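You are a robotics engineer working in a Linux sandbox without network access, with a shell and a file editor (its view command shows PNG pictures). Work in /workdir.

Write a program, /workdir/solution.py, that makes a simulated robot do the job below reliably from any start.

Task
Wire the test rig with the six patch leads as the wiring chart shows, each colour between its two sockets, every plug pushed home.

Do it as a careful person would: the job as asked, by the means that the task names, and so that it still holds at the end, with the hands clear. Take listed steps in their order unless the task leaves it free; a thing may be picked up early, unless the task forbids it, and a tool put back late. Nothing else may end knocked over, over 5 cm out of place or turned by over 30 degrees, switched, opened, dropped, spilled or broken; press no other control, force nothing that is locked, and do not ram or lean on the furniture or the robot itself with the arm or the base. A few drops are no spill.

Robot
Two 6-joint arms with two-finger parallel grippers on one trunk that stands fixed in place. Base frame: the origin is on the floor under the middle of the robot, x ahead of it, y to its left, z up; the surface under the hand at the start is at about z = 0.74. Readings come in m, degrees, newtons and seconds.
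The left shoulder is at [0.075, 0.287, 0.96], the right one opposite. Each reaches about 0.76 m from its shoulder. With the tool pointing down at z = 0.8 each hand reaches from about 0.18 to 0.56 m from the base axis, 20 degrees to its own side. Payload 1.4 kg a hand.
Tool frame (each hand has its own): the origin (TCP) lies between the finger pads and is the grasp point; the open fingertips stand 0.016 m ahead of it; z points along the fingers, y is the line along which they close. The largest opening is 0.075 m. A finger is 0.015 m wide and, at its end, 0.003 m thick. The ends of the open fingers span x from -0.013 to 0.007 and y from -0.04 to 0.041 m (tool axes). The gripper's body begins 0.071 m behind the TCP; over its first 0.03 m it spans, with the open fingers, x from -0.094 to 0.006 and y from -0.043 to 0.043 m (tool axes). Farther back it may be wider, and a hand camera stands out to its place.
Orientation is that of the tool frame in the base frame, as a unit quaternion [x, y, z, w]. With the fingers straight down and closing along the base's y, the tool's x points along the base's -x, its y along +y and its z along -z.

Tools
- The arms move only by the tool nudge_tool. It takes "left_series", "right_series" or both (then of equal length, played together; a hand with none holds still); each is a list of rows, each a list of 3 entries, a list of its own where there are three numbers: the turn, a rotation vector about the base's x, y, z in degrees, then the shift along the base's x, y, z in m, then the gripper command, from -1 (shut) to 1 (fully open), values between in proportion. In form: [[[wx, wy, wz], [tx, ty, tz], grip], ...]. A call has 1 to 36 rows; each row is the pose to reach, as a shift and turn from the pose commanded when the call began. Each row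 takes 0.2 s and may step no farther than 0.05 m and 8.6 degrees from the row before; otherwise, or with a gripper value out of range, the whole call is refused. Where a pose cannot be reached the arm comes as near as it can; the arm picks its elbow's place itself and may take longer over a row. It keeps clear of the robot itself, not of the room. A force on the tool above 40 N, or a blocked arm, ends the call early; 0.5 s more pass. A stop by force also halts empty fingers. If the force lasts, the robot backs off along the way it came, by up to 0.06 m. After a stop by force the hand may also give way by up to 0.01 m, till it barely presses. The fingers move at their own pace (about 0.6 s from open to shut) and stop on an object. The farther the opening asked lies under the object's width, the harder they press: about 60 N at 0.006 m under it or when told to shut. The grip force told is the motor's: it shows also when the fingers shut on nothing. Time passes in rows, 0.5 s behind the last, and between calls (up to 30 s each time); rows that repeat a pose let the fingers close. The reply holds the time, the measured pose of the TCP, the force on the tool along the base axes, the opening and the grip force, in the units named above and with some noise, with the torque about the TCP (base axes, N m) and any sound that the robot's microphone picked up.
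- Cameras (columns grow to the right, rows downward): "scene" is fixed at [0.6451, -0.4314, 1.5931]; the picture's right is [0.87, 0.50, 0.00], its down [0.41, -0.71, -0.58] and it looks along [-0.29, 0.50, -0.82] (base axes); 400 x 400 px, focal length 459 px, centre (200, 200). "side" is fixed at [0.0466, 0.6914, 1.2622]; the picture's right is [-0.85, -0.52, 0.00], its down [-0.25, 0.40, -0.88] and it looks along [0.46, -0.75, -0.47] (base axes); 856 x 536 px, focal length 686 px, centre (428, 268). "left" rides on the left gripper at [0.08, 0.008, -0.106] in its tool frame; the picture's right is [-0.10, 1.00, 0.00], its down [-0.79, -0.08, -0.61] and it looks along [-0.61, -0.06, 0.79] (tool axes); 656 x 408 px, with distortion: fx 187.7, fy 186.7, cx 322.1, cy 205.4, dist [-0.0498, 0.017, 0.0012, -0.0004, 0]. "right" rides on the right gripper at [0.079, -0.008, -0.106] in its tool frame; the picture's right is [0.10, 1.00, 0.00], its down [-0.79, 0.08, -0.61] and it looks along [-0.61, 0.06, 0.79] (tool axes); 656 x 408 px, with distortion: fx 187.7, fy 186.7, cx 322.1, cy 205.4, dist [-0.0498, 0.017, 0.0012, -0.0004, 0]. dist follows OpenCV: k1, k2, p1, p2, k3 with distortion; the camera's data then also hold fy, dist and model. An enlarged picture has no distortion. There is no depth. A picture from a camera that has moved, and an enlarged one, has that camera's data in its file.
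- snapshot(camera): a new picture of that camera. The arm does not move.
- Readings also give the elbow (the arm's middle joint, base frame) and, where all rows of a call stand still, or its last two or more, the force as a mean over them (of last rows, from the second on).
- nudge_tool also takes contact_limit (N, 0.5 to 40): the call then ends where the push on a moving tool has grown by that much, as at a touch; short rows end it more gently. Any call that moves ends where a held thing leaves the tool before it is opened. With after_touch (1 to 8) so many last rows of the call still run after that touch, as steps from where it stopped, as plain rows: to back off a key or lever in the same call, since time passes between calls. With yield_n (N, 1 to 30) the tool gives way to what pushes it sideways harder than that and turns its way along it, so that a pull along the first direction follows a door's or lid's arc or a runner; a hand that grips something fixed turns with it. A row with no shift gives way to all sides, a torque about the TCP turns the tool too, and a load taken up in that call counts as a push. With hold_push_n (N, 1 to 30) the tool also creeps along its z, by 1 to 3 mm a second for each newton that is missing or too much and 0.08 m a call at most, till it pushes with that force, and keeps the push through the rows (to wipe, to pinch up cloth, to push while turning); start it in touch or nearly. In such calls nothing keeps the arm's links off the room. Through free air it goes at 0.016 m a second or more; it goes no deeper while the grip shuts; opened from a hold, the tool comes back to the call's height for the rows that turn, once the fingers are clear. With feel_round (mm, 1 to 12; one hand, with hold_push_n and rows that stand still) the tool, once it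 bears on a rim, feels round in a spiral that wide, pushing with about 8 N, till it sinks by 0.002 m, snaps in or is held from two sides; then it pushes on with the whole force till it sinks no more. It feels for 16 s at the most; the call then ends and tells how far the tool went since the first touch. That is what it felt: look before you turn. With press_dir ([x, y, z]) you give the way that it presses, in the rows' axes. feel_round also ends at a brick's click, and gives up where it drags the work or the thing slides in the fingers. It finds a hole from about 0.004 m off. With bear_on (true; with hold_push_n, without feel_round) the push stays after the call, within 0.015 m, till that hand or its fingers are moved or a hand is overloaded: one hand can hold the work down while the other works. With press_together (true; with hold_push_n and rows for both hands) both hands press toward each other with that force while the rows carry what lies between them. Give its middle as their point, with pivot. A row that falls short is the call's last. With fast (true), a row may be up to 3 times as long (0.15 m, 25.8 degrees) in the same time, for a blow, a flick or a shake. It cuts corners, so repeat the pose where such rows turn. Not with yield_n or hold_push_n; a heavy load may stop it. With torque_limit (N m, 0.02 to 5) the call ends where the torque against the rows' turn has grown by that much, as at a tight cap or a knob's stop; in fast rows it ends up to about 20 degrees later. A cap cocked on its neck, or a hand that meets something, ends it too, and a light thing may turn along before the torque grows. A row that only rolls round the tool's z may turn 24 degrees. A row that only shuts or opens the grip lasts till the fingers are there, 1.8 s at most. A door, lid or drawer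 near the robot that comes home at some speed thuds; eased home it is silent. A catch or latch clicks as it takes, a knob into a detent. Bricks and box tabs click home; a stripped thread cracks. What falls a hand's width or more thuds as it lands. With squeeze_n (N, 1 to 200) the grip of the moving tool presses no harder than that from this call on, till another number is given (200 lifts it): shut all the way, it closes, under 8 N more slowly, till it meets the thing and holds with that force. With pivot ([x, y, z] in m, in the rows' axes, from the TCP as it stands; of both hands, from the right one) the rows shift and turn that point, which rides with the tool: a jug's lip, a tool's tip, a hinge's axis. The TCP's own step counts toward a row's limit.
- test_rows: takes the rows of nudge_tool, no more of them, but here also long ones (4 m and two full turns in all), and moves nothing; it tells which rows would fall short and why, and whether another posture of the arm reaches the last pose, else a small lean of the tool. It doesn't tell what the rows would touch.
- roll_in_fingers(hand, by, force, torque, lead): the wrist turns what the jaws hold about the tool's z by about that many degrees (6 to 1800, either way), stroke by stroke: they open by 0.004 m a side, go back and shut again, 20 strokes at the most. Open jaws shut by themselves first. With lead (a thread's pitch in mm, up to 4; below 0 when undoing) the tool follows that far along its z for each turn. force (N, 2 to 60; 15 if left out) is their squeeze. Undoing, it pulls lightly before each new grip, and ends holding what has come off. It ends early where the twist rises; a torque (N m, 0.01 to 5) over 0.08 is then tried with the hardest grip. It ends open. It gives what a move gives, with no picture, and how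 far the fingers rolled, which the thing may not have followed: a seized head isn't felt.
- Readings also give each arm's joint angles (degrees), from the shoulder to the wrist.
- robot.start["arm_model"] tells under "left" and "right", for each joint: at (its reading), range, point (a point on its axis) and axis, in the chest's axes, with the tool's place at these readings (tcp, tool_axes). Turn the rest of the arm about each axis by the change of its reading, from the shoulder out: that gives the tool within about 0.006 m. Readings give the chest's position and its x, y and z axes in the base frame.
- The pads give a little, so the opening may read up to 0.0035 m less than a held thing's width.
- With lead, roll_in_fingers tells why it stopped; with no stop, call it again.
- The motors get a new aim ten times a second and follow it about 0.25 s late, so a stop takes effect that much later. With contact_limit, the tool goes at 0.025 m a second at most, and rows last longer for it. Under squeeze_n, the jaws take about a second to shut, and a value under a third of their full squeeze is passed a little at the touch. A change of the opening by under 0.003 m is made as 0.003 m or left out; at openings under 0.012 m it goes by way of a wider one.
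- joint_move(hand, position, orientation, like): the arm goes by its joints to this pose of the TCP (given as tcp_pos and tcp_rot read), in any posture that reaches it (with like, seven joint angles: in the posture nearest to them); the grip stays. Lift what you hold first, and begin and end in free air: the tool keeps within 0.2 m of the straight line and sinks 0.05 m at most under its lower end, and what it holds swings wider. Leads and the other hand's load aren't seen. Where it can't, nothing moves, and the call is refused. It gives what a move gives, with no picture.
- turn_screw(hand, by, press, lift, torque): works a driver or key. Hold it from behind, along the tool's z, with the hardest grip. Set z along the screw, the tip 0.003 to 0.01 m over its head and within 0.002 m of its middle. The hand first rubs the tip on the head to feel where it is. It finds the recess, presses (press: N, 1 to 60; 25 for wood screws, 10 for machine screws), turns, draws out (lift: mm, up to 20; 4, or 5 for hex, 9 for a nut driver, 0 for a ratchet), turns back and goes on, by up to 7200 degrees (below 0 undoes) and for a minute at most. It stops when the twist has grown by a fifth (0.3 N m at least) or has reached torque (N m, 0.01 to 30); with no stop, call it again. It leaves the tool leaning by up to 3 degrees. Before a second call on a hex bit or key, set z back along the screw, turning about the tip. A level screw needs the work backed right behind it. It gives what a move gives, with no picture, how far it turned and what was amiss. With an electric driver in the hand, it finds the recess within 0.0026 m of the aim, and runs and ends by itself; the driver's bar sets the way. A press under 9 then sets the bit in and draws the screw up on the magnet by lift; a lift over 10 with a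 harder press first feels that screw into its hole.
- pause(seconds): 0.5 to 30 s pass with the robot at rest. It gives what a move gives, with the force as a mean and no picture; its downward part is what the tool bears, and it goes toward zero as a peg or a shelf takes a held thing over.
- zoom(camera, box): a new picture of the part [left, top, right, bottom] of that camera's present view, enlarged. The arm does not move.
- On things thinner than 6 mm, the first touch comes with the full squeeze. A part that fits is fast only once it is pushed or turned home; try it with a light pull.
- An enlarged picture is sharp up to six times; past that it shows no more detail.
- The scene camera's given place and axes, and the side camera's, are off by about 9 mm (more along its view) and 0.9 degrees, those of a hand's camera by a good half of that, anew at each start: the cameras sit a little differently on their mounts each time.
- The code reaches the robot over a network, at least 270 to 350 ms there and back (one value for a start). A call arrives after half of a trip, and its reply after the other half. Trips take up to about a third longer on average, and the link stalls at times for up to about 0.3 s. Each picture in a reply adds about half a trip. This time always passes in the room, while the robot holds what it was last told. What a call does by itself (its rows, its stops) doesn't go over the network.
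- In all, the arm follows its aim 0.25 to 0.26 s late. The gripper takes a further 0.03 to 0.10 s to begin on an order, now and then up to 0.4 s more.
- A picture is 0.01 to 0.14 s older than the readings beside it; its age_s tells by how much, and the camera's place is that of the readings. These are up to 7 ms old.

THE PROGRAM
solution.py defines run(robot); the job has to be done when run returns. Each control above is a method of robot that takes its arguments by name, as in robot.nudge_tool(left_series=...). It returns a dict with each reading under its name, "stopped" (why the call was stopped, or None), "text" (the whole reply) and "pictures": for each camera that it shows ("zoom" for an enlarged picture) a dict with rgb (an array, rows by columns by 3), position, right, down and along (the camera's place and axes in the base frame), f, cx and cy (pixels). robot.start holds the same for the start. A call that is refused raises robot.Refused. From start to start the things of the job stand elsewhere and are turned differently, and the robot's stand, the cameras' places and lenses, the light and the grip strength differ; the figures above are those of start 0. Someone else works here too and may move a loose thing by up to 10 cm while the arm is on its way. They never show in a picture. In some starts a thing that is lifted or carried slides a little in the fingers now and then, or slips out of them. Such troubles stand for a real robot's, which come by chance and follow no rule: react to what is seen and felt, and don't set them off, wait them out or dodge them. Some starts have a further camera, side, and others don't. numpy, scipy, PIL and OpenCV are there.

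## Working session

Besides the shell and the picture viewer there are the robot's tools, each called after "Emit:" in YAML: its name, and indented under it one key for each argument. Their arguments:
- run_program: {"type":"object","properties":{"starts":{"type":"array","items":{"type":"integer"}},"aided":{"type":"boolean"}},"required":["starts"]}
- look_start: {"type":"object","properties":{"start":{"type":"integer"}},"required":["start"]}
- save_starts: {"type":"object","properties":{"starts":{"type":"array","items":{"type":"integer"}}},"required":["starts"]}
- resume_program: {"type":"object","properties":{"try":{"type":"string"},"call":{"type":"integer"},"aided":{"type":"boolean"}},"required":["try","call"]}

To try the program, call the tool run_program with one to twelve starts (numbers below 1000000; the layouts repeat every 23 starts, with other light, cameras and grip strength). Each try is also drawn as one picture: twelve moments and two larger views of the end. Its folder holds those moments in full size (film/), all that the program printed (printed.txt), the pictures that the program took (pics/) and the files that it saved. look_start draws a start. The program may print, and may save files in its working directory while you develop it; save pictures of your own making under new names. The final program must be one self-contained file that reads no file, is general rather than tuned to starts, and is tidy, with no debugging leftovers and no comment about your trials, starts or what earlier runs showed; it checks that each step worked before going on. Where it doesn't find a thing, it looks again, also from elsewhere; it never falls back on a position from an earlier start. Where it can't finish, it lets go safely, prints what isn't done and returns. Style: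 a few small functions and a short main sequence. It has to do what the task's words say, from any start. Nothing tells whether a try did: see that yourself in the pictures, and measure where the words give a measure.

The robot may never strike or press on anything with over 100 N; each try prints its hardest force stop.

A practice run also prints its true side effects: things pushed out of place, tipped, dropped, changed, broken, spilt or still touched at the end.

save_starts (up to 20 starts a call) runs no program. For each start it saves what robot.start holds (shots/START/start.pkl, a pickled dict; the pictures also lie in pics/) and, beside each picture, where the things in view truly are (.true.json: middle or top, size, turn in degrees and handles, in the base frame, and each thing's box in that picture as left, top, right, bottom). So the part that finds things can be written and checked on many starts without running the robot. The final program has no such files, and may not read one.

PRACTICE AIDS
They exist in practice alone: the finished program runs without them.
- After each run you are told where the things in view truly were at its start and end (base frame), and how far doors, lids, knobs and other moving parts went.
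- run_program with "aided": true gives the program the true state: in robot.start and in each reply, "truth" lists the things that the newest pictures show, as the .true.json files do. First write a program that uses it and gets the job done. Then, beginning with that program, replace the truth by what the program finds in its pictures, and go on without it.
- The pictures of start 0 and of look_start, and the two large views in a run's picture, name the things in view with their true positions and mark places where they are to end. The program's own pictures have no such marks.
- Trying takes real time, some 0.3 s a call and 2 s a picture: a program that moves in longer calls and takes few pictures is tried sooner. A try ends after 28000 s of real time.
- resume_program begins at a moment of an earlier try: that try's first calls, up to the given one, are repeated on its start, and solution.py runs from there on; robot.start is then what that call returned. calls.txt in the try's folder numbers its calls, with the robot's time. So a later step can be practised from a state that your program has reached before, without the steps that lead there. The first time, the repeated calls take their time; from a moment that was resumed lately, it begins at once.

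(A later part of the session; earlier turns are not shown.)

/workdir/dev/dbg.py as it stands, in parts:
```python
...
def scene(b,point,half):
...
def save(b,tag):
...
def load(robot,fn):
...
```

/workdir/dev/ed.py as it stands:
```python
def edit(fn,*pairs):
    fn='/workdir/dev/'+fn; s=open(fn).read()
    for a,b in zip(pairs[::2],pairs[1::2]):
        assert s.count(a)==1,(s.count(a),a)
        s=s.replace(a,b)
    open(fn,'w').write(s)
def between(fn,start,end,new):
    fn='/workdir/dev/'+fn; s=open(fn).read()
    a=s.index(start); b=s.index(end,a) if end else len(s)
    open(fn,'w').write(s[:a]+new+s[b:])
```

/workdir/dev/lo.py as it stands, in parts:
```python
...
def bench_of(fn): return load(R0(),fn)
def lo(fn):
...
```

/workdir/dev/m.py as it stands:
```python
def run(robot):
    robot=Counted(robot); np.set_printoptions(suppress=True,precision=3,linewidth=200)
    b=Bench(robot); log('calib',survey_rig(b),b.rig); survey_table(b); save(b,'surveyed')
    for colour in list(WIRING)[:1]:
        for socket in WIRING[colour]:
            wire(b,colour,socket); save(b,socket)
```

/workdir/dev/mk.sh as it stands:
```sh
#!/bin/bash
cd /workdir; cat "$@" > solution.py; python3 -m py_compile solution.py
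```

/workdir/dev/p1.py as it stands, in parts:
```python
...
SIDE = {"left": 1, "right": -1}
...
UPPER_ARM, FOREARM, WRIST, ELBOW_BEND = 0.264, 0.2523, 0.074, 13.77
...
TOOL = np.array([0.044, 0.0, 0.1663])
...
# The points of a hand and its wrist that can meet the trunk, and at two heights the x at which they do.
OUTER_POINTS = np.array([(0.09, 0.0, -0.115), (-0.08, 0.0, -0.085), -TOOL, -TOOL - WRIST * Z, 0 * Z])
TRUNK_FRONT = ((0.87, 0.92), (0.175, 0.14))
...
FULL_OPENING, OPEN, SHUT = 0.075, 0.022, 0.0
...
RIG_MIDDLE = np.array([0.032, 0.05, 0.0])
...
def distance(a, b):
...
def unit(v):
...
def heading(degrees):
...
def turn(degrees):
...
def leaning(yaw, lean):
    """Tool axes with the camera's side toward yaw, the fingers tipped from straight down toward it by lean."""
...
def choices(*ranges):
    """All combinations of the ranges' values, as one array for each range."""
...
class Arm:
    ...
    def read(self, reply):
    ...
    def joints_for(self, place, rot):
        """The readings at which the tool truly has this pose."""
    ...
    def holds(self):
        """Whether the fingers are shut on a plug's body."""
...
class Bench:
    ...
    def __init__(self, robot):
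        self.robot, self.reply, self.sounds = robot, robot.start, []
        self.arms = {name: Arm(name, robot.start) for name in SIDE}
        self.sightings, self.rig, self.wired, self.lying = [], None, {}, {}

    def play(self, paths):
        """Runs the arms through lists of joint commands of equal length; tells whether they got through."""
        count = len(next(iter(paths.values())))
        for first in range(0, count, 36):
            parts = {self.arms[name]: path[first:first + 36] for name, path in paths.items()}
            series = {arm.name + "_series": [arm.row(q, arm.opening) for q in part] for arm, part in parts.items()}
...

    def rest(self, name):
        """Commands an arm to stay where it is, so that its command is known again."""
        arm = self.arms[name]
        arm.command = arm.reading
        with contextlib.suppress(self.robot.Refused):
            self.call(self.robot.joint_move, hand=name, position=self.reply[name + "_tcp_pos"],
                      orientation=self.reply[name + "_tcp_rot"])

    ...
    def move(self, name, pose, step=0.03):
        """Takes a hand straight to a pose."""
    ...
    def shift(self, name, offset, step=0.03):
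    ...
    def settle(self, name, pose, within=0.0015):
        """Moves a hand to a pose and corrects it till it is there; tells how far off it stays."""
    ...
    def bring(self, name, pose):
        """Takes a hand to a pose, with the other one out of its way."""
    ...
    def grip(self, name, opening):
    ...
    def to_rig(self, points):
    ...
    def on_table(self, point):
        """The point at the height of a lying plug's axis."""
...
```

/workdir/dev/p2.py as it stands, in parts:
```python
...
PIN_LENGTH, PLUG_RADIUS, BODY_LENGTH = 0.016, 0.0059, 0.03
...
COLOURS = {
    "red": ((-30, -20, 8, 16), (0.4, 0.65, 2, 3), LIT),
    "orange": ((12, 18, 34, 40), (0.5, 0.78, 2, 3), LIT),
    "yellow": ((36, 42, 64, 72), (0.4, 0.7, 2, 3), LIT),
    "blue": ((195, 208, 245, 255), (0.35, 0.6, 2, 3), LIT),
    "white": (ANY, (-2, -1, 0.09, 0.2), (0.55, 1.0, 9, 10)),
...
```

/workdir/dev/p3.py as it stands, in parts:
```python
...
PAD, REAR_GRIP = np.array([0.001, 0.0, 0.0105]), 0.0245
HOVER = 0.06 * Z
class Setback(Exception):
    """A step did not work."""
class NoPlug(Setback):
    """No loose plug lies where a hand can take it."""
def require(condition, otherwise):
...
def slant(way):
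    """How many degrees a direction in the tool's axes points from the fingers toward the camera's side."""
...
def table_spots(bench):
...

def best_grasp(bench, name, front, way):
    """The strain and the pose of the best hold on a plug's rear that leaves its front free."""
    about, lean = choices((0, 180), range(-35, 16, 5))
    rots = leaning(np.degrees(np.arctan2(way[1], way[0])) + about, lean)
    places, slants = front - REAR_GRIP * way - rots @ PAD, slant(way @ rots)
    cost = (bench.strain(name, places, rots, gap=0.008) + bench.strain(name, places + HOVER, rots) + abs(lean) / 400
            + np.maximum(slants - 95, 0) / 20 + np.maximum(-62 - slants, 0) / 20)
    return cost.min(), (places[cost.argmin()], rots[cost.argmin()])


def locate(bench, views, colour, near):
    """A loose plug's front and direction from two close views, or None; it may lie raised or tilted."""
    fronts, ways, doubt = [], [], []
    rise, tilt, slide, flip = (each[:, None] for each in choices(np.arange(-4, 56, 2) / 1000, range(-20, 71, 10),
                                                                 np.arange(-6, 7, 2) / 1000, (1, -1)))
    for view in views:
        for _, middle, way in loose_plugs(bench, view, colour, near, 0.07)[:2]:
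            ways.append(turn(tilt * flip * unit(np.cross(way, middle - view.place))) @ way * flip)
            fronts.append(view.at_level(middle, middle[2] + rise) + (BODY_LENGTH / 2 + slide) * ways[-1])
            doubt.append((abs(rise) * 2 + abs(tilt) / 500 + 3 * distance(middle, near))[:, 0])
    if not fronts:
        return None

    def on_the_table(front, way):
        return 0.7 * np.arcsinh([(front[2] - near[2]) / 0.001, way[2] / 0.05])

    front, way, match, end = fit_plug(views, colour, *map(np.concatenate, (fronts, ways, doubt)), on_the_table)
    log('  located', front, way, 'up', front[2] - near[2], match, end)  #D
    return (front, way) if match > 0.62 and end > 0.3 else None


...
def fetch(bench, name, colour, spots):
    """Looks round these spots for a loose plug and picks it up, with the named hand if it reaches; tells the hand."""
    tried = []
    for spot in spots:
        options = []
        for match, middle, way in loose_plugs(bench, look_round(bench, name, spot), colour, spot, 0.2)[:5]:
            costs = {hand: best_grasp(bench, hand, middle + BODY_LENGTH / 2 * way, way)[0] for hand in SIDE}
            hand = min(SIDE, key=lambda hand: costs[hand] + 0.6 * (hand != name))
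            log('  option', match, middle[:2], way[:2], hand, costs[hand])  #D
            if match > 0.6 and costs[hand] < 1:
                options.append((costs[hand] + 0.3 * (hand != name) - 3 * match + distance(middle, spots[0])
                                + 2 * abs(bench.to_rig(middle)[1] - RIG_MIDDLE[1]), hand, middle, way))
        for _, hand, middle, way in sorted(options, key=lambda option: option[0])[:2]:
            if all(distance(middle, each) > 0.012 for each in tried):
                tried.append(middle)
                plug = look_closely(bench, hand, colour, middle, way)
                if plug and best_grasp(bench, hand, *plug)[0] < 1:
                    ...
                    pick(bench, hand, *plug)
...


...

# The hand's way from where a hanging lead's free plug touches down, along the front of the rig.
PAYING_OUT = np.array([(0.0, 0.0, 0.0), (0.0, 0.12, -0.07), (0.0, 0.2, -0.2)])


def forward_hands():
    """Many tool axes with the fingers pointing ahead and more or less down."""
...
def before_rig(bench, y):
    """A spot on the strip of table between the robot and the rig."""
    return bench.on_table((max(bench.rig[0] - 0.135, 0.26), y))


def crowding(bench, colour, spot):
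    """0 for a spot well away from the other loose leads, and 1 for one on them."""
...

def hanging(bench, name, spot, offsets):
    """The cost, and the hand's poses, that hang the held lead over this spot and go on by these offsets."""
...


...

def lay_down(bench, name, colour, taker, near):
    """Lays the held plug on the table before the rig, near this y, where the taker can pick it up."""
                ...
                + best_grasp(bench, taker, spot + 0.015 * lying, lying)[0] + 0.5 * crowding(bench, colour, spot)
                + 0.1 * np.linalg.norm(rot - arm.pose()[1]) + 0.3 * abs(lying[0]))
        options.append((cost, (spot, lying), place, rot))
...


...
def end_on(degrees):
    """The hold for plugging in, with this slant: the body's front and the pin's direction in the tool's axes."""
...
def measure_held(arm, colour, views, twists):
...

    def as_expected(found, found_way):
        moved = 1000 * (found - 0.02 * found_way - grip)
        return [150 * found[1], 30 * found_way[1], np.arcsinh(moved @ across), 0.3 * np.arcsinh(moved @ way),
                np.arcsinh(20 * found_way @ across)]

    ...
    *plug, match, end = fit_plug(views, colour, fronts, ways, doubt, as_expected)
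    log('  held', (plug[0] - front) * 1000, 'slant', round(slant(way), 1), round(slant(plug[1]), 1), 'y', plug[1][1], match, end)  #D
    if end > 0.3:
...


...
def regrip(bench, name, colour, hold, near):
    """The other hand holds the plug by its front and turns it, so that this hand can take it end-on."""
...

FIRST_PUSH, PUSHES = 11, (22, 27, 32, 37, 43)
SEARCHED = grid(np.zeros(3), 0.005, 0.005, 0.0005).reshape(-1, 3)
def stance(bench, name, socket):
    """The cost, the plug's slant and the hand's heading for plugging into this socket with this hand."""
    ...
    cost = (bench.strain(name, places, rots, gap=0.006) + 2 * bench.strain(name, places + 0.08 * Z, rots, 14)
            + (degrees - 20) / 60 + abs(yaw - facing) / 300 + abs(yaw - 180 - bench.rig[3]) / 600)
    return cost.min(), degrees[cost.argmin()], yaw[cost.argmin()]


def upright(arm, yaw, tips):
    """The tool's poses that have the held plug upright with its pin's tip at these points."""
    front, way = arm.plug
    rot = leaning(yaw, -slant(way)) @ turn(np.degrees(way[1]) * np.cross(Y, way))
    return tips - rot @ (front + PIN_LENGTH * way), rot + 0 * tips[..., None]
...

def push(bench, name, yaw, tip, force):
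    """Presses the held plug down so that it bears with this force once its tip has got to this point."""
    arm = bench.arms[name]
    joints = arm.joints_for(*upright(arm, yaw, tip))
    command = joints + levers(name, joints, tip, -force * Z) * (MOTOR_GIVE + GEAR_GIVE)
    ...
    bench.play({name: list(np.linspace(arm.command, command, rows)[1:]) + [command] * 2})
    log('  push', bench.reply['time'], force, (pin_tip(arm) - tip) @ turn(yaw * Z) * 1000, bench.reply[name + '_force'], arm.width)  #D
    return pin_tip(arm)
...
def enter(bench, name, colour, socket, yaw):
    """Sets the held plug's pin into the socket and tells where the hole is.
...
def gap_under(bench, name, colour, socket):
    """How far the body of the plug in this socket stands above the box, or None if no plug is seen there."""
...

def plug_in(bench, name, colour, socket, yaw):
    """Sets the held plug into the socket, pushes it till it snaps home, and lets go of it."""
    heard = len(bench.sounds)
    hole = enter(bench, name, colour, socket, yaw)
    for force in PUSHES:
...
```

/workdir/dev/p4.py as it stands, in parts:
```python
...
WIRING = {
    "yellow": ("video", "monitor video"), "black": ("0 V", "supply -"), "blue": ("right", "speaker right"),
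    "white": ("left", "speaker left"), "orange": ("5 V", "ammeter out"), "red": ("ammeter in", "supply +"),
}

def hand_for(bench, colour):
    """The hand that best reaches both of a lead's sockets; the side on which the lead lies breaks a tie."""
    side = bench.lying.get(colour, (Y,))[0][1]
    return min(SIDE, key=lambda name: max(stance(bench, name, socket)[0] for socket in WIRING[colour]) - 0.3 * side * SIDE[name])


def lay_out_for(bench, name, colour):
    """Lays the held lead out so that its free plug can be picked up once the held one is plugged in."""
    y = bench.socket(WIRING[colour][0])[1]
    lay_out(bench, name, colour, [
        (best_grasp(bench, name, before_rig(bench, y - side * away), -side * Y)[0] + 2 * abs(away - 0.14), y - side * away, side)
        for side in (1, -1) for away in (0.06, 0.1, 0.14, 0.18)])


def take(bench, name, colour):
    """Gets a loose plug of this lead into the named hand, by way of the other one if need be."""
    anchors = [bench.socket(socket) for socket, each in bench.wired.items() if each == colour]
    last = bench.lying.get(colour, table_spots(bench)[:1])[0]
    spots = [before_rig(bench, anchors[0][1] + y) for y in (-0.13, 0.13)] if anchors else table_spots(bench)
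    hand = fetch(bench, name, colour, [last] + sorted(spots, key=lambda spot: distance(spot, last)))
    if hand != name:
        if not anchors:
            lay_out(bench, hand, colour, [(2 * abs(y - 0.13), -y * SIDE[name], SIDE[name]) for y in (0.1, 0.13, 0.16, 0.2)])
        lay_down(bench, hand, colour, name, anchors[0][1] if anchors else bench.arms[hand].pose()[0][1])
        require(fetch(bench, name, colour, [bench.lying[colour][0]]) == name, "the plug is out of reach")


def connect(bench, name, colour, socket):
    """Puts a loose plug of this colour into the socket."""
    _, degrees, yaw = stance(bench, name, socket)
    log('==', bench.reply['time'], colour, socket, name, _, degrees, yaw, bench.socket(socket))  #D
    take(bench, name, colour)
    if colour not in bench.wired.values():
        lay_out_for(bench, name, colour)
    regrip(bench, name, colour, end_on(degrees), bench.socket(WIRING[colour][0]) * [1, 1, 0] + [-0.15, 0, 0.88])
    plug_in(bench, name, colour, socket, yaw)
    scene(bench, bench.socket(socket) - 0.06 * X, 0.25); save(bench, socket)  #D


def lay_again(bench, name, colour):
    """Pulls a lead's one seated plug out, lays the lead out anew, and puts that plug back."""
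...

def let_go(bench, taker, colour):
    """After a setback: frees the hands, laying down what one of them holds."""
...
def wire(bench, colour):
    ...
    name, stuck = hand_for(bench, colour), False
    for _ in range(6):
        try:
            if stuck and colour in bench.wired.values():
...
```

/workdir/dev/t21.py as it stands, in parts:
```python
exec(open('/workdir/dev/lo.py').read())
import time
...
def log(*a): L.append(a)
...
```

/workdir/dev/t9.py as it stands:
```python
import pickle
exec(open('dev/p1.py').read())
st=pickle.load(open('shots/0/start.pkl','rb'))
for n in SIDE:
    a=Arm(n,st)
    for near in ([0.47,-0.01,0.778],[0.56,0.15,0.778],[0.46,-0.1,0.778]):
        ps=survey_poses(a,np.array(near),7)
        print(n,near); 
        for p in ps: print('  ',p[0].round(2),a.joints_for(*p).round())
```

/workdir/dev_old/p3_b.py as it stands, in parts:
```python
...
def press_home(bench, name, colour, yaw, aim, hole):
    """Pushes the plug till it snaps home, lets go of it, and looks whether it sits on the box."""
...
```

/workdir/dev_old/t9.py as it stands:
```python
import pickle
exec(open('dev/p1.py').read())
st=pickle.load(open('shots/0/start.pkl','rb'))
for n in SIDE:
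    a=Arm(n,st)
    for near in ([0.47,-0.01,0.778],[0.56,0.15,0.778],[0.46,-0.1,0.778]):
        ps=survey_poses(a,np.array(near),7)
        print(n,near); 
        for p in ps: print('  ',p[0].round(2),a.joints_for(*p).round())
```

View /workdir/v/a.png

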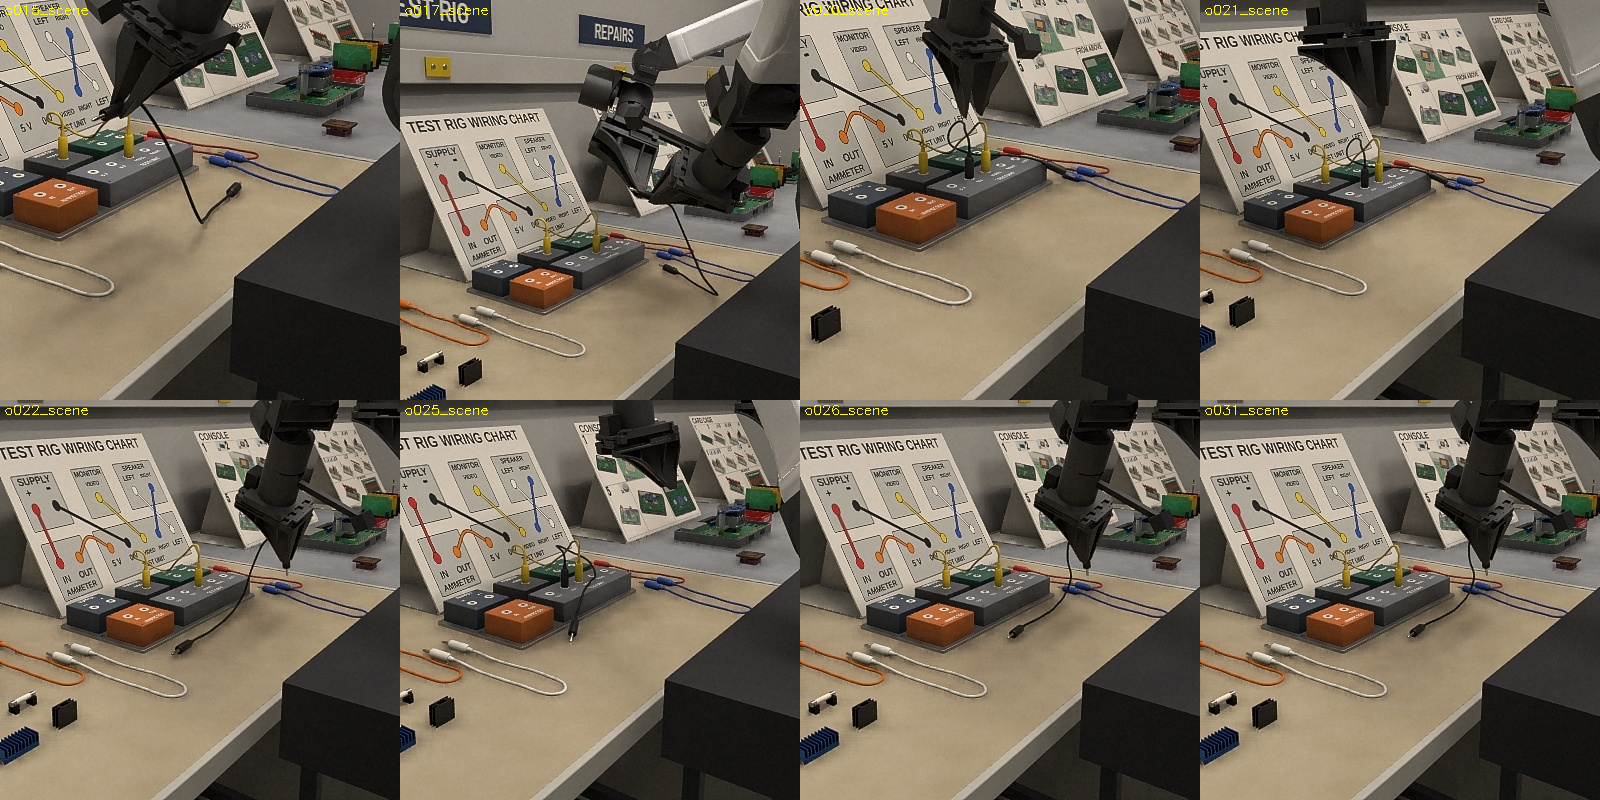

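```bash
cd /workdir && for s in 35 38; do sed -n '4,100p' runs/024_start$s/log.txt | grep -B8 -A3 SETBACK | grep -v 'option 0.[56]' | cut -c1-200; echo; done; grep -h -E 'located|shut' runs/024_start{28,35,38}/log.txt | cut -c1-150
```

```text
== 133.1 yellow video right 0.0574 20 210 [0.3889, -0.121, 0.7765]
  option 0.8306999802589417 [0.201, -0.128] [-0.0, -1.0] right 0.0356
  option 0.8205000162124634 [0.2355, -0.125] [-0.0, -1.0] right 0.0
  located [0.2041, -0.1432, 0.7466] [0.0934, -0.9956, -0.0013] up 0.0001 0.9727 0.875
NOTE 153.5 None ["right hand out of reach, approached as far as the arm can: row 1 (row 1: the arm would meet the robot's body; short by 0.008 m and 1.0 degrees)"]
NOTE 155.8 None ["right hand out of reach, approached as far as the arm can: row 1 (row 1: the arm would meet the robot's body; short by 0.012 m and 1.0 degrees)"]
NOTE 157.8 None ["right hand out of reach, approached as far as the arm can: row 1 (row 1: the arm would meet the robot's body; short by 0.011 m and 1.0 degrees)"]
SETBACK 158.8 the hand does not get to the plug
== 164.8 yellow video right 0.0574 20 210 [0.3889, -0.121, 0.7765]
  option 0.8399999737739563 [0.2011, -0.1282] [-0.0, -1.0] right 0.0346
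  option 0.8306999802589417 [0.2356, -0.1252] [-0.0, -1.0] right 0.0
  located [0.2041, -0.1433, 0.7471] [0.0916, -0.9957, -0.0093] up 0.0006 0.9691 0.9375
NOTE 180.1 None ["right hand out of reach, approached as far as the arm can: row 1 (row 1: the arm would meet the robot's body; short by 0.008 m and 1.0 degrees)"]
NOTE 182.4 None ["right hand out of reach, approached as far as the arm can: row 1 (row 1: the arm would meet the robot's body; short by 0.011 m and 1.0 degrees)"]
NOTE 184.4 None ["right hand out of reach, approached as far as the arm can: row 1 (row 1: the arm would meet the robot's body; short by 0.009 m and 1.0 degrees)"]
SETBACK 185.5 the hand does not get to the plug
== 191.2 yellow video right 0.0574 20 210 [0.3889, -0.121, 0.7765]
  option 0.8379999995231628 [0.2356, -0.1253] [-0.0, -1.0] right 0.0
  option 0.8377000093460083 [0.2026, -0.1283] [0.1736, -0.9848] right 0.3366

  push 220.3 22 [2.2808, -1.8427, -2.3627] [0.3, 0.5, 20.0] 0.0107
  push 223.0 2 [1.3074, -0.0069, -2.612] [-1.0, 0.0, 1.4] 0.0107
  gap [-0.2773, 0.2927, -0.2933] 0.6927 0.75
STATE 93 video
== 226.9 yellow monitor video right 0.0694 20 220 [0.4644, 0.0377, 0.7754]
  option 0.8598999977111816 [0.2581, 0.0843] [-1.0, 0.0] right 0.025
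  located [0.2449, 0.0825, 0.7504] [-0.9901, -0.0473, -0.1319] up 0.005 0.8735 0.5
  shut 250.0 right 77.4223 [0.0009] [-1.2033, -0.5383, 3.0153] 0.0
SETBACK 253.0 the fingers missed the plug
== 258.7 yellow monitor video right 0.0694 20 220 [0.4644, 0.0377, 0.7754]
  option 0.875 [0.2509, 0.084] [-1.0, 0.0] right 0.0252
  located [0.2355, 0.0815, 0.7492] [-0.9945, -0.0694, -0.078] up 0.0039 0.8195 0.5

  located [0.3228, -0.2131, 0.7464] [-0.1038, -0.9946, 0.0011] up -0.0001 0.9549 1.0
  shut 159.1 right 90.0609 [0.0013] [-1.2145, 1.2103, 0.1496] 0.0105
  located [0.391, -0.0937, 0.7476] [-0.8335, -0.3512, -0.4266] up 0.0012 0.9882 0.5
  shut 251.7 right 74.7451 [0.0009] [-0.5517, -1.3845, -1.5698] 0.0112
  located [0.3531, -0.0551, 0.7474] [-0.3292, 0.9442, -0.0115] up 0.0009 0.8009 0.75
  shut 333.3 left 94.3432 [0.0029] [-0.6074, 1.1295, -0.3769] 0.0105
  located [0.3895, -0.1891, 0.7472] [-0.8396, -0.3936, -0.3744] up 0.0008 0.7411 0.5625
  shut 420.5 right 83.0146 [0.0015] [-1.6536, -1.1833, -1.9038] 0.0109
  located [0.3347, -0.0785, 0.7473] [-0.9987, 0.0468, -0.019] up 0.0008 0.8211 0.5
  shut 451.8 left 88.9125 [0.0018] [-2.1917, 0.6142, -1.3098] 0.0109
  located [0.2041, -0.1432, 0.7466] [0.0934, -0.9956, -0.0013] up 0.0001 0.9727 0.875
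  located [0.2041, -0.1433, 0.7471] [0.0916, -0.9957, -0.0093] up 0.0006 0.9691 0.9375
  located [0.239, -0.1419, 0.7471] [0.0858, -0.9963, -0.01] up 0.0007 0.9616 0.75
  shut 212.2 right 89.4242 [0.0014] [0.2918, -1.09, 1.7266] 0.0105
  located [0.2548, 0.0114, 0.7471] [0.0454, 0.9989, -0.0141] up 0.0006 0.9208 1.0
  shut 294.3 right -59.1919 [0.0019] [-0.6432, -0.8508, 3.2939] 0.0112
  located [0.2958, 0.0556, 0.7468] [0.3434, 0.9392, -0.0073] up 0.0003 0.8701 0.9375
  shut 372.6 left 89.5807 [0.0007] [0.2856, 1.1231, -0.5588] 0.0105
  located [0.2831, -0.1279, 0.7536] [-0.8414, 0.3627, -0.4005] up 0.0071 0.7553 0.4375
  shut 455.9 left 76.3886 [0.002] [-0.541, 0.0578, -1.6688] 0.0109
  located [0.2177, -0.1096, 0.7456] [-0.0586, -0.9983, -0.0024] up 0.0002 0.9651 0.875
  shut 167.7 right 89.8649 [0.0012] [0.2321, -0.4446, 2.5985] 0.0104
  located [0.2449, 0.0825, 0.7504] [-0.9901, -0.0473, -0.1319] up 0.005 0.8735 0.5
  shut 250.0 right 77.4223 [0.0009] [-1.2033, -0.5383, 3.0153] 0.0
  located [0.2355, 0.0815, 0.7492] [-0.9945, -0.0694, -0.078] up 0.0039 0.8195 0.5
  shut 279.7 right 75.5282 [0.0005] [-0.5085, -0.6654, -1.4728] 0.0112
  located [0.3307, 0.0567, 0.7449] [0.644, 0.7649, 0.0142] up -0.0004 0.6897 0.6875
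  shut 361.0 left 90.8113 [0.0018] [-0.1565, 0.385, 0.9704] 0.0107
  located [0.2947, -0.0307, 0.7487] [-0.8228, 0.3117, -0.4752] up 0.0034 0.6878 0.5
  shut 444.3 left 66.6271 [0.0018] [-0.0319, 0.381, -1.5065] 0.0109
```

```bash
cd /workdir && cp dev/p1.py dev_old/p1_c.py && cp dev/p2.py dev_old/p2_c.py && cp dev/p3.py dev_old/p3_c.py && cp dev/p4.py dev_old/p4_c.py && cat > /tmp/e.py <<'E'
import sys; sys.path.insert(0,'/workdir/dev')
from ed import *
edit('p1.py',
'OUTER_POINTS = np.array([(0.09, 0.0, -0.115), (-0.08, 0.0, -0.085), -TOOL, -TOOL - WRIST * Z, 0 * Z])',
'''OUTER_POINTS = np.array([(0.09, 0.0, -0.115), (-0.08, 0.0, -0.085), (-0.04, 0.036, -0.085), (-0.04, -0.036, -0.085),
                         -TOOL, -TOOL - WRIST * Z, 0 * Z])''',
'''        self.sightings, self.rig, self.wired, self.lying = [], None, {}, {}
''','''        self.sightings, self.rig, self.wired, self.lying = [], None, {}, {}
        self.setbacks, self.dice = 0, np.random.default_rng(0)

    def variety(self, count=None):
        """Something to add to the costs of choices, so that after a setback they come out differently."""
        return 0.15 * min(self.setbacks, 3) * self.dice.random(count)
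''')
between('p3.py','def best_grasp','def locate','''def regrippable(way):
    """Whether a plug that points this way in the fingers leaves its front free for the other hand."""
    return abs(slant(way) - 18) < 83


def best_grasp(bench, name, front, way):
    """The strain and the pose of the best hold on a lying plug's rear."""
    about, lean, roll = choices((0, 180), range(-35, 16, 5), (0, -12, 12))
    rots = turn(np.outer(roll, way)) @ leaning(np.degrees(np.arctan2(way[1], way[0])) + about, lean)
    places = front - REAR_GRIP * way - rots @ PAD
    cost = (np.maximum(bench.strain(name, places, rots, gap=0.008), bench.strain(name, places + HOVER, rots))
            + abs(lean) / 400 + abs(roll) / 100 + 0.5 * ~regrippable(way @ rots))
    return cost.min(), (places[cost.argmin()], rots[cost.argmin()])


''')
edit('p3.py',
'''+ 2 * abs(bench.to_rig(middle)[1] - RIG_MIDDLE[1]), hand, middle, way))''','''+ 2 * abs(bench.to_rig(middle)[1] - RIG_MIDDLE[1]) + bench.variety(), hand, middle, way))''',
'''log('  option', match, middle[:2], way[:2], hand, costs[hand])  #D''','''if match > 0.6: log('  option', np.float64(match), middle[:2], way[:2].round(2), hand, costs[hand])  #D''',
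'''# The hand's way from where a hanging lead's free plug touches down, along the front of the rig.
PAYING_OUT = np.array([(0.0, 0.0, 0.0), (0.0, 0.12, -0.07), (0.0, 0.2, -0.2)])


''','',
'max(bench.rig[0] - 0.135, 0.26)','max(bench.rig[0] - 0.17, 0.265)')
between('p3.py','def hanging','def lay_down','''def hanging(bench, name, spot, way):
    """The cost and the pose of the hand that hangs the held lead over this spot, its cable leaving the hand this way."""
    arm, rots = bench.arms[name], forward_hands()
    rears = rots @ -arm.plug[1]
    places = spot + 0.36 * Z - 0.065 * rears - rots @ (arm.plug[0] - REAR_GRIP * arm.plug[1])
    cost = bench.strain(name, places, rots) + 0.3 * (1 - rears @ way) + 0.05 * np.linalg.norm(rots - arm.pose()[1], axis=(1, 2))
    return cost.min(), (places[cost.argmin()], rots[cost.argmin()])


def lay_out(bench, name, colour, spot, way):
    """Lifts the held lead till it hangs free, and sets its other plug down on this spot, to point this way."""
    arm = bench.arms[name]
    strain, lifted = hanging(bench, name, before_rig(bench, arm.pose()[0][1]), way)
    cost, pose = hanging(bench, name, spot, way)
    log('  lay out', name, spot[:2], way[:2], cost, pose[0], pose[1] @ -arm.plug[1], pose[1][:, 0])  #D
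    if strain < 0.8 and distance(lifted[0], pose[0]) > 0.1:
        bench.bring(name, lifted)
    bench.bring(name, pose)
    bench.shift(name, -0.05 * Z, 0.012)
    scene(bench, spot + 0.12 * Z, 0.3)  #D
    bench.lying[colour] = spot, way
    require(arm.holds(), "the plug slipped out")


''')
edit('p3.py',
"+ 0.1 * np.linalg.norm(rot - arm.pose()[1]) + 0.3 * abs(lying[0]))","+ 0.1 * np.linalg.norm(rot - arm.pose()[1]) + 0.3 * abs(lying[0]) + bench.variety())",
"return [150 * found[1], 30 * found_way[1], np.arcsinh","return [150 * found[1], 1000 * found_way[1], np.arcsinh",
''' 'y', plug[1][1], match, end)''',''' match, end)''',
"FIRST_PUSH, PUSHES = 11, (22, 27, 32, 37, 43)",
'''# The pushes (N) that set a pin in and send a plug home, the later ones with a rocking of the plug (degrees).
FIRST_PUSH = 11
PUSHES = [(22, 0 * Z), (27, 0 * Z)] + [(force, size * heading(angle)) for force, size in ((30, 2), (33, 4))
                                       for angle in (0, 180, 90, 270, 45, 225, 135, 315)]''',
'''+ (degrees - 20) / 60 + abs(yaw - facing) / 300 + abs(yaw - 180 - bench.rig[3]) / 600)''',
'''+ (degrees - 20) / 60 + abs(yaw - facing) / 300 + abs(yaw - 180 - bench.rig[3]) / 600 + bench.variety(len(yaw)) / 2)''',
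'''def upright(arm, yaw, tips):''','''def upright(arm, yaw, tips, rocked=0 * Z):''',
'''rot = leaning(yaw, -slant(way)) @ turn(np.degrees(way[1]) * np.cross(Y, way))''','''rot = turn(rocked) @ leaning(yaw, -slant(way))''',
'def push(bench, name, yaw, tip, force):','def push(bench, name, yaw, tip, force, rocked=0 * Z):',
'joints = arm.joints_for(*upright(arm, yaw, tip))','joints = arm.joints_for(*upright(arm, yaw, tip, rocked))',
"log('  push', bench.reply['time'], force,","log('  push', bench.reply['time'], force, rocked[:2].round(),")
between('p3.py','def plug_in',None,'''def press_home(bench, name, yaw, hole):
    """Pushes the held plug, whose pin is in the hole, till it snaps home; tells whether it did."""
    heard = len(bench.sounds)
    for force, rocked in PUSHES:
        push(bench, name, yaw, hole - 0.015 * Z, force, rocked)
        if bench.sounds[-1:] == ["snap"] and bench.snapped() > len(bench.wired):
            break
    push(bench, name, yaw, hole - 0.0135 * Z, 2)
    return bench.snapped() > len(bench.wired)


def pull_out(bench, name, yaw, hole):
    """Pulls the held plug out of the hole, no harder than it takes."""
    for force in range(6, 37, 3):
        if push(bench, name, yaw, hole - 0.012 * Z, -force)[2] > hole[2] - 0.002:
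            return bench.move(name, upright(bench.arms[name], yaw, hole + HOVER))
    push(bench, name, yaw, hole - 0.0135 * Z, 0)
    bench.grip(name, OPEN)
    bench.shift(name, 0.08 * Z, 0.02)


def plug_in(bench, name, colour, socket, yaw):
    """Sets the held plug into the socket, pushes it till it snaps home, and lets go of it."""
    hole = enter(bench, name, colour, socket, yaw)
    if not press_home(bench, name, yaw, hole):
        pull_out(bench, name, yaw, hole)
        raise Setback("the plug does not snap home")
    bench.grip(name, OPEN)
    bench.wired[socket] = colour
    gap_under(bench, name, colour, socket)
    bench.shift(name, 0.08 * Z, 0.02)


def take_standing(bench, name, socket):
    """Takes the plug that stands in this socket end-on; tells the hand's heading."""
    arm, tip = bench.arms[name], bench.socket(socket) - PIN_LENGTH * Z
    _, degrees, yaw = stance(bench, name, socket)
    arm.plug, arm.opening = end_on(degrees), OPEN
    bench.bring(name, upright(arm, yaw, tip + 0.08 * Z))
    bench.settle(name, upright(arm, yaw, tip + 0.03 * Z))
    bench.settle(name, upright(arm, yaw, tip))
    bench.grip(name, SHUT)
    return yaw
''')
edit('p3.py','''    heard = len(bench.sounds)
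    for force, rocked''','''    for force, rocked''','''if bench.sounds[-1:] == ["snap"] and bench.snapped()''','if bench.snapped()')
edit('p1.py','''    def rest(self, name):''','''    def snapped(self):
        """How many plugs are home, going by the sounds heard."""
        return self.sounds.count("snap") - self.sounds.count("pop")

    def rest(self, name):''')
between('p4.py','def hand_for','def let_go','''def hand_for(bench, colour):
    """The hand that best reaches both of a lead's sockets; the side on which the lead lies breaks a tie."""
    side = bench.lying.get(colour, (X,))[0][1]
    return min(SIDE, key=lambda name: max(stance(bench, name, socket)[0] for socket in WIRING[colour]) - 0.3 * side * SIDE[name])


def landing(bench, name, colour):
    """Where a lead's free plug is to lie, and pointing which way, while the other one goes into the first socket."""
    socket, options = bench.on_table(bench.socket(WIRING[colour][0])), []
    for aside in (-0.12, -0.08, -0.04, 0.04, 0.08, 0.12):
        spot = before_rig(bench, socket[1] + aside)
        way = unit(spot - socket)
        options.append((hanging(bench, name, spot, way)[0] + best_grasp(bench, name, spot, way)[0] + bench.variety()
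                        + 0.5 * crowding(bench, colour, spot) + 2 * abs(abs(aside) - 0.08), spot, way))
    return min(options, key=lambda option: option[0])[1:]


def take(bench, name, colour):
    """Gets a loose plug of this lead into the named hand, by way of the other one or a better place if need be."""
    anchored, y = colour in bench.wired.values(), bench.socket(WIRING[colour][0])[1]
    for _ in range(3):
        last = bench.lying.get(colour, table_spots(bench)[:1])[0]
        spots = [before_rig(bench, y + aside) for aside in (-0.13, 0.13)] if anchored else table_spots(bench)
        hand = fetch(bench, name, colour, [last] + sorted(spots, key=lambda spot: distance(spot, last)))
        usable = hand == name and regrippable(bench.arms[hand].plug[1])
        if not anchored:
            away = Y * (SIDE[hand] if bench.arms[hand].pose()[0][1] * SIDE[hand] > y * SIDE[hand] else -SIDE[hand])
            lay_out(bench, hand, colour, before_rig(bench, y if usable else 0.0) + 0.1 * away, away)
        if usable:
            return
        lay_down(bench, hand, colour, name, y if anchored else 0.08 * SIDE[name])
    raise NoPlug("the plug cannot be taken in the right way")


def connect(bench, name, colour, socket):
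    """Puts a loose plug of this colour into the socket."""
    _, degrees, yaw = stance(bench, name, socket)
    log('==', bench.reply['time'], colour, socket, name, _, degrees, yaw, bench.socket(socket))  #D
    take(bench, name, colour)
    regrip(bench, name, colour, end_on(degrees), bench.socket(WIRING[colour][0]) * [1, 1, 0] + [-0.15, 0, 0.88])
    if colour not in bench.wired.values():
        lay_out(bench, name, colour, *landing(bench, name, colour))
    plug_in(bench, name, colour, socket, yaw)
    scene(bench, bench.socket(socket) - 0.06 * X, 0.25); save(bench, socket)  #D


def lay_again(bench, name, colour):
    """Pulls a lead's one seated plug out, lays the lead out anew, and puts that plug back."""
    socket = next(socket for socket, each in bench.wired.items() if each == colour)
    log('== again', bench.reply['time'], colour, socket)  #D
    del bench.wired[socket]
    yaw = take_standing(bench, name, socket)
    pull_out(bench, name, yaw, bench.socket(socket))
    require(bench.arms[name].holds(), "the plug was not pulled out")
    lay_out(bench, name, colour, *landing(bench, name, colour))
    plug_in(bench, name, colour, socket, yaw)


''')
edit('p4.py','''    for _ in range(6):
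        try:''','''    for bench.setbacks in range(8):
        try:''')
E
python3 /tmp/e.py && cat dev/t21.py; ls shots | wc -l
```

```text
exec(open('/workdir/dev/lo.py').read())
import time
L=[]
def log(*a): L.append(a)
for s in (24,35,53):
    b=bench_of(glob.glob(f'/workdir/runs/023_start{s}/state_*.pkl')[0]); b.lying={}; b.wired={}; print(s,b.rig)
    b.bring=lambda *a:1; b.move=lambda *a:1; b.grip=b.shift=b.move
    scene=lambda *a:1
    for a in b.arms.values(): a.holds=lambda:True
    for c in WIRING:
        name=hand_for(b,c); arm=b.arms[name]; out=[]
        for sk in WIRING[c]: st=stance(b,name,sk); out.append(f'{st[0]:.2f} {st[1]} {st[2]}'); 
        for tau in (90,-60):
            w=turn(tau*Y)@Z; arm.plug=(PAD+REAR_GRIP*w,w); t=time.time(); lay_out_for(b,name,c); l=L[-1]; t1=time.time()-t
            near=b.socket(WIRING[c][0])*[1,1,0]+[-0.15,0,0.88]; meeting(b,name,end_on(st[1]),near); m=L[-1]
            out.append(f'lay {l[2]:.2f} y{l[3]:.2f} s{l[4]} meet {m[1]:.2f} d{distance(m[3],b.socket(WIRING[c][0])+0.04*Z):.2f} t{t1:.0f},{time.time()-t:.0f}')
        for sk in WIRING[c]: b.wired[sk]=c
        print(' ',c,name,' | '.join(out))
    b.lying={}
    for hand in SIDE:
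        for tau in (90,-60):
            w=turn(tau*Y)@Z; b.arms[hand].plug=(PAD+REAR_GRIP*w,w); name=OTHER[hand]
            lay_out(b,hand,'x',[(2*abs(y-0.13),-y*SIDE[name],SIDE[name]) for y in (0.1,0.13,0.16,0.2)]); l=L[-1]; t=time.time(); lay_down(b,hand,'x',name,l[3]+0.2*l[4]); print('  cross',hand,tau,round(l[2],2),l[3],L[-1][2].round(2),L[-1][3][:2],L[-1][4][:2],round(time.time()-t))
23
```

```bash
cd /workdir && ls shots/3 shots/3/pics; python3 -c "
import json,glob
for t in json.load(open(glob.glob('shots/3/pics/*scene*.true.json')[0])): print(t)
" 2>&1 | cut -c1-200 | head -20; grep -l 'shots' dev/*.py
```

```text
shots/3:
pics
start.pkl

shots/3/pics:
000_left.json
000_left.png
000_left.true.json
000_right.json
000_right.png
000_right.true.json
000_scene.json
000_scene.png
000_scene.true.json
000_side.json
000_side.png
000_side.true.json
time_s
things
dev/fit.py
dev/kin.py
dev/t2.py
dev/t5.py
dev/t9.py
```

```bash
cd /workdir && python3 -c "
import json,glob
for t in json.load(open('shots/3/pics/000_scene.true.json'))['things']: print(t)
" 2>&1 | cut -c1-160 | head -8; grep -n -i 'rig\|origin' dev/t9.py dev/t5.py | head; ls dev/*.json dev/*.pkl dev/*.npy *.json *.pkl 2>/dev/null
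```

```text
{'name': 'red patch lead', 'centre': [0.359, -0.277, 0.742], 'corners': [[0.291, -0.274, 0.742], [0.294, -0.296, 0.742], [0.431, -0.293, 0.746], [0.443, -0.261,
{'name': 'red plug', 'centre': [0.46, -0.303, 0.746], 'size': [0.013, 0.013, 0.046], 'yaw': 71.0, 'tilt': 90, 'foot_top_z': [0.738, 0.754], 'box': [288, 304, 32
{'name': 'red plug', 'centre': [0.471, -0.271, 0.746], 'size': [0.013, 0.013, 0.046], 'yaw': 71.0, 'tilt': 90, 'foot_top_z': [0.738, 0.754], 'box': [283, 288, 3
{'name': 'orange patch lead', 'centre': [0.42, 0.285, 0.742], 'corners': [[0.349, 0.281, 0.742], [0.498, 0.26, 0.746], [0.501, 0.294, 0.746], [0.351, 0.304, 0.7
{'name': 'orange plug', 'centre': [0.528, 0.257, 0.746], 'size': [0.013, 0.013, 0.046], 'yaw': 84.0, 'tilt': 90, 'foot_top_z': [0.738, 0.754], 'box': [186, 145,
{'name': 'orange plug', 'centre': [0.531, 0.291, 0.746], 'size': [0.013, 0.013, 0.046], 'yaw': 84.0, 'tilt': 90, 'foot_top_z': [0.738, 0.754], 'box': [182, 139,
{'name': 'black patch lead', 'centre': [0.368, -0.059, 0.742], 'corners': [[0.328, 0.009, 0.746], [0.374, -0.13, 0.742], [0.395, -0.122, 0.742], [0.359, 0.024, 
{'name': 'black plug', 'centre': [0.346, 0.051, 0.746], 'size': [0.013, 0.013, 0.046], 'yaw': -155.0, 'tilt': 90, 'foot_top_z': [0.738, 0.754], 'box': [139, 201
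dev/t5.py:8:    b=Bench(R); b.rig=d['rig']; allS=[]
dev/t5.py:13:        e=np.array([(lambda P,Rr:P+.13*Rr[:,2]-b.from_rig(p+.13*r_[:,2]))(*a.camera(j,a.errors)) for a,j,p,r_ in allS])*1e3
dev/t5.py:14:        print(run[-6:],len(b.sightings),'%.2f %.2fs'%(r,t),e.std(0).round(2),abs(e).max().round(1),b.rig.round(4),[a.errors[6:9].round(1).tolist() for a in b.arms.values()])
dev/pnp.pkl
```

```bash
cd /workdir && cat > dev/t21.py <<'E'
exec(open('/workdir/dev/lo.py').read())
import time,json
L=[]
def log(*a): L.append(a)
b=bench_of('/workdir/runs/024_start0/state_47.pkl'); b.setbacks=0; b.dice=np.random.default_rng(0)
for a in b.arms.values(): a.errors=a.errors*0
worst={}
for s in sorted(map(int,os.listdir('/workdir/shots'))):
    th=[t for f in glob.glob(f'/workdir/shots/{s}/pics/*.true.json') for t in json.load(open(f))['things']]
    pl={c:{tuple(t['centre']):t['yaw'] for t in th if t['name']==c+' plug'} for c in COLOURS}
    out=[]
    b.rig=np.array([2,0,0.776,0]); b.wired={}
    for c in pl:
        if pl[c]:
            r=sorted(min(best_grasp(b,h,np.array(p)+0.009*heading(y-90),heading(y-90))[0] for h in SIDE) for p,y in pl[c].items())
            if r[-1]>0.3: out.append(f'{c} {np.round(r,2)} {list(pl[c])[0][:2]}')
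    print(s,out)
for rig in ((0.39,-0.12),(0.39,0.05),(0.45,-0.16),(0.5,0.1),(0.53,-0.1)):
    b.rig=np.array([*rig,0.776,0]); b.wired={}; b.lying={}; print(rig)
    for c in WIRING:
        name=hand_for(b,c); arm=b.arms[name]; out=[]
        for sk in WIRING[c]: st=stance(b,name,sk); out.append(f'{st[0]:.2f} {st[1]} {st[2]}')
        arm.plug=end_on(st[1]); arm.reading=arm.joints_for(np.array([0.3,0,0.9]),leaning(180,-20)); t=time.time(); sp,w=landing(b,name,c); h=hanging(b,name,sp,w)
        out.append(f'land {sp[:2].round(2)} {w[:2].round(1)} hang {h[0]:.2f} {h[1][0].round(2)} rear {(h[1][1]@-arm.plug[1]).round(1)} cam {h[1][1][:,0].round(1)} grasp {best_grasp(b,name,sp,w)[0]:.2f} t{time.time()-t:.1f}')
        for sk in WIRING[c]: b.wired[sk]=c
        print(' ',c,name,' | '.join(out))
E
python3 dev/t21.py
```

```text
0 []
1 []
2 []
3 []
4 []
5 []
6 []
7 []
8 []
9 []
10 []
11 []
12 []
13 []
14 []
15 ['yellow [0.12 1.34] (0.185, -0.1)']
16 []
17 []
18 []
19 []
20 []
21 []
22 []
(0.39, -0.12)
  yellow right 0.05 20 210 | 0.05 20 210 | land [ 0.26 -0.2 ] [-0.8 -0.5] hang 0.18 [ 0.29 -0.15  1.07] rear [-0.4 -0.7  0.5] cam [-0.4  0.9  0.3] grasp 0.00 t0.1
  black right 0.10 20 190 | 0.07 20 220 | land [ 0.26 -0.16] [-0.8 -0.5] hang 0.18 [ 0.29 -0.11  1.07] rear [-0.4 -0.7  0.5] cam [-0.4  0.9  0.3] grasp 0.00 t0.2
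  blue right 0.04 20 200 | 0.03 20 190 | land [ 0.26 -0.24] [-0.8 -0.5] hang 0.18 [ 0.29 -0.19  1.07] rear [-0.4 -0.7  0.5] cam [-0.4  0.9  0.3] grasp 0.00 t0.3
  white right 0.04 20 190 | 0.04 20 200 | land [ 0.26 -0.28] [-0.8 -0.5] hang 0.18 [ 0.29 -0.23  1.07] rear [-0.4 -0.7  0.5] cam [-0.4  0.9  0.3] grasp 0.00 t0.3
  orange left 0.10 20 150 | 0.07 20 140 | land [0.26 0.04] [-0.8  0.5] hang 0.20 [ 0.28 -0.01  1.07] rear [-0.3  0.7  0.6] cam [-0.5 -0.8  0.1] grasp 0.00 t0.4
  red left 0.10 20 170 | 0.09 20 170 | land [0.26 0.14] [-0.8  0.5] hang 0.18 [0.29 0.09 1.07] rear [-0.4  0.7  0.5] cam [-0.4 -0.9  0.3] grasp 0.00 t0.5
(0.39, 0.05)
  yellow left 0.07 20 150 | 0.05 20 160 | land [0.26 0.13] [-0.8  0.5] hang 0.18 [0.29 0.08 1.07] rear [-0.4  0.7  0.5] cam [-0.4 -0.9  0.3] grasp 0.00 t0.1
  black left 0.06 20 150 | 0.03 20 170 | land [0.26 0.17] [-0.8  0.5] hang 0.18 [0.29 0.12 1.07] rear [-0.4  0.7  0.5] cam [-0.4 -0.9  0.3] grasp 0.00 t0.2
  blue right 0.10 20 210 | 0.07 20 210 | land [ 0.26 -0.07] [-0.8 -0.5] hang 0.18 [ 0.28 -0.02  1.07] rear [-0.3 -0.7  0.6] cam [-0.5  0.8  0.1] grasp 0.00 t0.2
  white right 0.08 20 210 | 0.07 20 220 | land [ 0.26 -0.11] [-0.8 -0.5] hang 0.18 [ 0.28 -0.06  1.07] rear [-0.3 -0.7  0.6] cam [-0.5  0.8  0.1] grasp 0.00 t0.4
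  orange left 0.06 20 160 | 0.04 20 160 | land [0.26 0.21] [-0.8  0.5] hang 0.18 [0.29 0.16 1.07] rear [-0.4  0.7  0.5] cam [-0.4 -0.9  0.3] grasp 0.00 t0.4
  red left 0.02 20 170 | 0.02 20 170 | land [0.26 0.31] [-0.8  0.5] hang 0.18 [0.29 0.26 1.07] rear [-0.4  0.7  0.5] cam [-0.4 -0.9  0.3] grasp 0.00 t0.5
(0.45, -0.16)
  yellow right 0.03 20 200 | 0.04 20 200 | land [ 0.28 -0.24] [-0.9 -0.4] hang 0.17 [ 0.3  -0.19  1.08] rear [-0.4 -0.8  0.4] cam [-0.5  0.8  0.3] grasp 0.00 t0.1
  black right 0.07 20 190 | 0.06 20 210 | land [ 0.28 -0.2 ] [-0.9 -0.4] hang 0.17 [ 0.3  -0.15  1.08] rear [-0.4 -0.8  0.4] cam [-0.5  0.8  0.3] grasp 0.00 t0.2
  blue right 0.03 20 190 | 0.02 20 190 | land [ 0.28 -0.28] [-0.9 -0.4] hang 0.17 [ 0.3  -0.23  1.08] rear [-0.4 -0.8  0.4] cam [-0.5  0.8  0.3] grasp 0.00 t0.2
  white right 0.02 20 190 | 0.03 20 190 | land [ 0.28 -0.32] [-0.9 -0.4] hang 0.17 [ 0.32 -0.27  1.09] rear [-0.6 -0.7  0.4] cam [0.3 0.7 0.7] grasp 0.00 t0.4
  orange right 0.08 20 190 | 0.07 20 210 | land [ 0.28 -0.16] [-0.9 -0.4] hang 0.17 [ 0.3  -0.11  1.08] rear [-0.4 -0.8  0.4] cam [-0.5  0.8  0.3] grasp 0.00 t0.4
  red left 0.10 20 170 | 0.09 20 170 | land [0.28 0.1 ] [-0.9  0.4] hang 0.18 [0.3  0.05 1.08] rear [-0.4  0.8  0.5] cam [-0.6 -0.8  0.1] grasp 0.00 t0.5
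(0.5, 0.1)
  yellow left 0.05 20 160 | 0.04 20 170 | land [0.33 0.18] [-0.9  0.4] hang 0.12 [0.37 0.15 1.07] rear [-0.7  0.5  0.5] cam [-0.4 -0.5 -0.7] grasp 0.00 t0.1
  black left 0.03 20 160 | 0.02 20 180 | land [0.33 0.22] [-0.9  0.4] hang 0.12 [0.37 0.19 1.07] rear [-0.7  0.5  0.5] cam [-0.4 -0.5 -0.7] grasp 0.00 t0.2
  blue left 0.08 20 170 | 0.22 30 150 | land [ 0.33 -0.02] [-0.9 -0.4] hang 0.13 [0.38 0.02 1.1 ] rear [-0.8 -0.5  0.2] cam [0.2 0.8 0.5] grasp 0.00 t0.2
  white left 0.09 20 170 | 0.13 25 160 | land [ 0.33 -0.06] [-0.9 -0.4] hang 0.14 [ 0.38 -0.02  1.09] rear [-0.8 -0.5  0.3] cam [0.2 0.8 0.5] grasp 0.00 t0.3
  orange left 0.03 20 170 | 0.02 20 170 | land [0.33 0.26] [-0.9  0.4] hang 0.12 [0.37 0.23 1.07] rear [-0.7  0.5  0.5] cam [-0.4 -0.5 -0.7] grasp 0.00 t0.4
  red left 0.01 20 180 | 0.01 20 180 | land [0.33 0.36] [-0.9  0.4] hang 0.12 [0.37 0.33 1.07] rear [-0.7  0.5  0.5] cam [-0.4 -0.5 -0.7] grasp 0.00 t0.5
(0.53, -0.1)
  yellow right 0.04 20 200 | 0.30 35 200 | land [ 0.36 -0.02] [-0.9  0.4] hang 0.12 [ 0.41 -0.05  1.09] rear [-0.9  0.4  0.2] cam [ 0.2 -1.  -0. ] grasp 0.00 t0.1
  black left 0.32 35 140 | 0.30 35 160 | land [0.36 0.02] [-0.9  0.4] hang 0.12 [ 0.4  -0.02  1.09] rear [-0.8  0.6  0.3] cam [-0.  -1.  -0.2] grasp 0.00 t0.2
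  blue right 0.04 20 200 | 0.11 25 190 | land [ 0.36 -0.06] [-0.9  0.4] hang 0.12 [ 0.41 -0.09  1.09] rear [-0.9  0.4  0.3] cam [-0.  -1.  -0.2] grasp 0.00 t0.2
  white right 0.03 20 190 | 0.12 25 200 | land [ 0.36 -0.1 ] [-0.9  0.4] hang 0.12 [ 0.41 -0.13  1.09] rear [-0.9  0.4  0.3] cam [-0.  -1.  -0.2] grasp 0.00 t0.4
  orange left 0.23 30 150 | 0.05 20 150 | land [0.36 0.06] [-0.9  0.4] hang 0.11 [0.41 0.03 1.08] rear [-0.8  0.4  0.4] cam [-0.3 -0.8 -0.5] grasp 0.00 t0.4
  red left 0.07 20 170 | 0.21 30 160 | land [ 0.36 -0.  ] [-0.9 -0.4] hang 0.12 [0.41 0.04 1.09] rear [-0.8 -0.5  0.2] cam [-0.  1. -0.] grasp 0.00 t0.4
```

```bash
cd /workdir && dev/r.sh -
```

```text
(no output)
```

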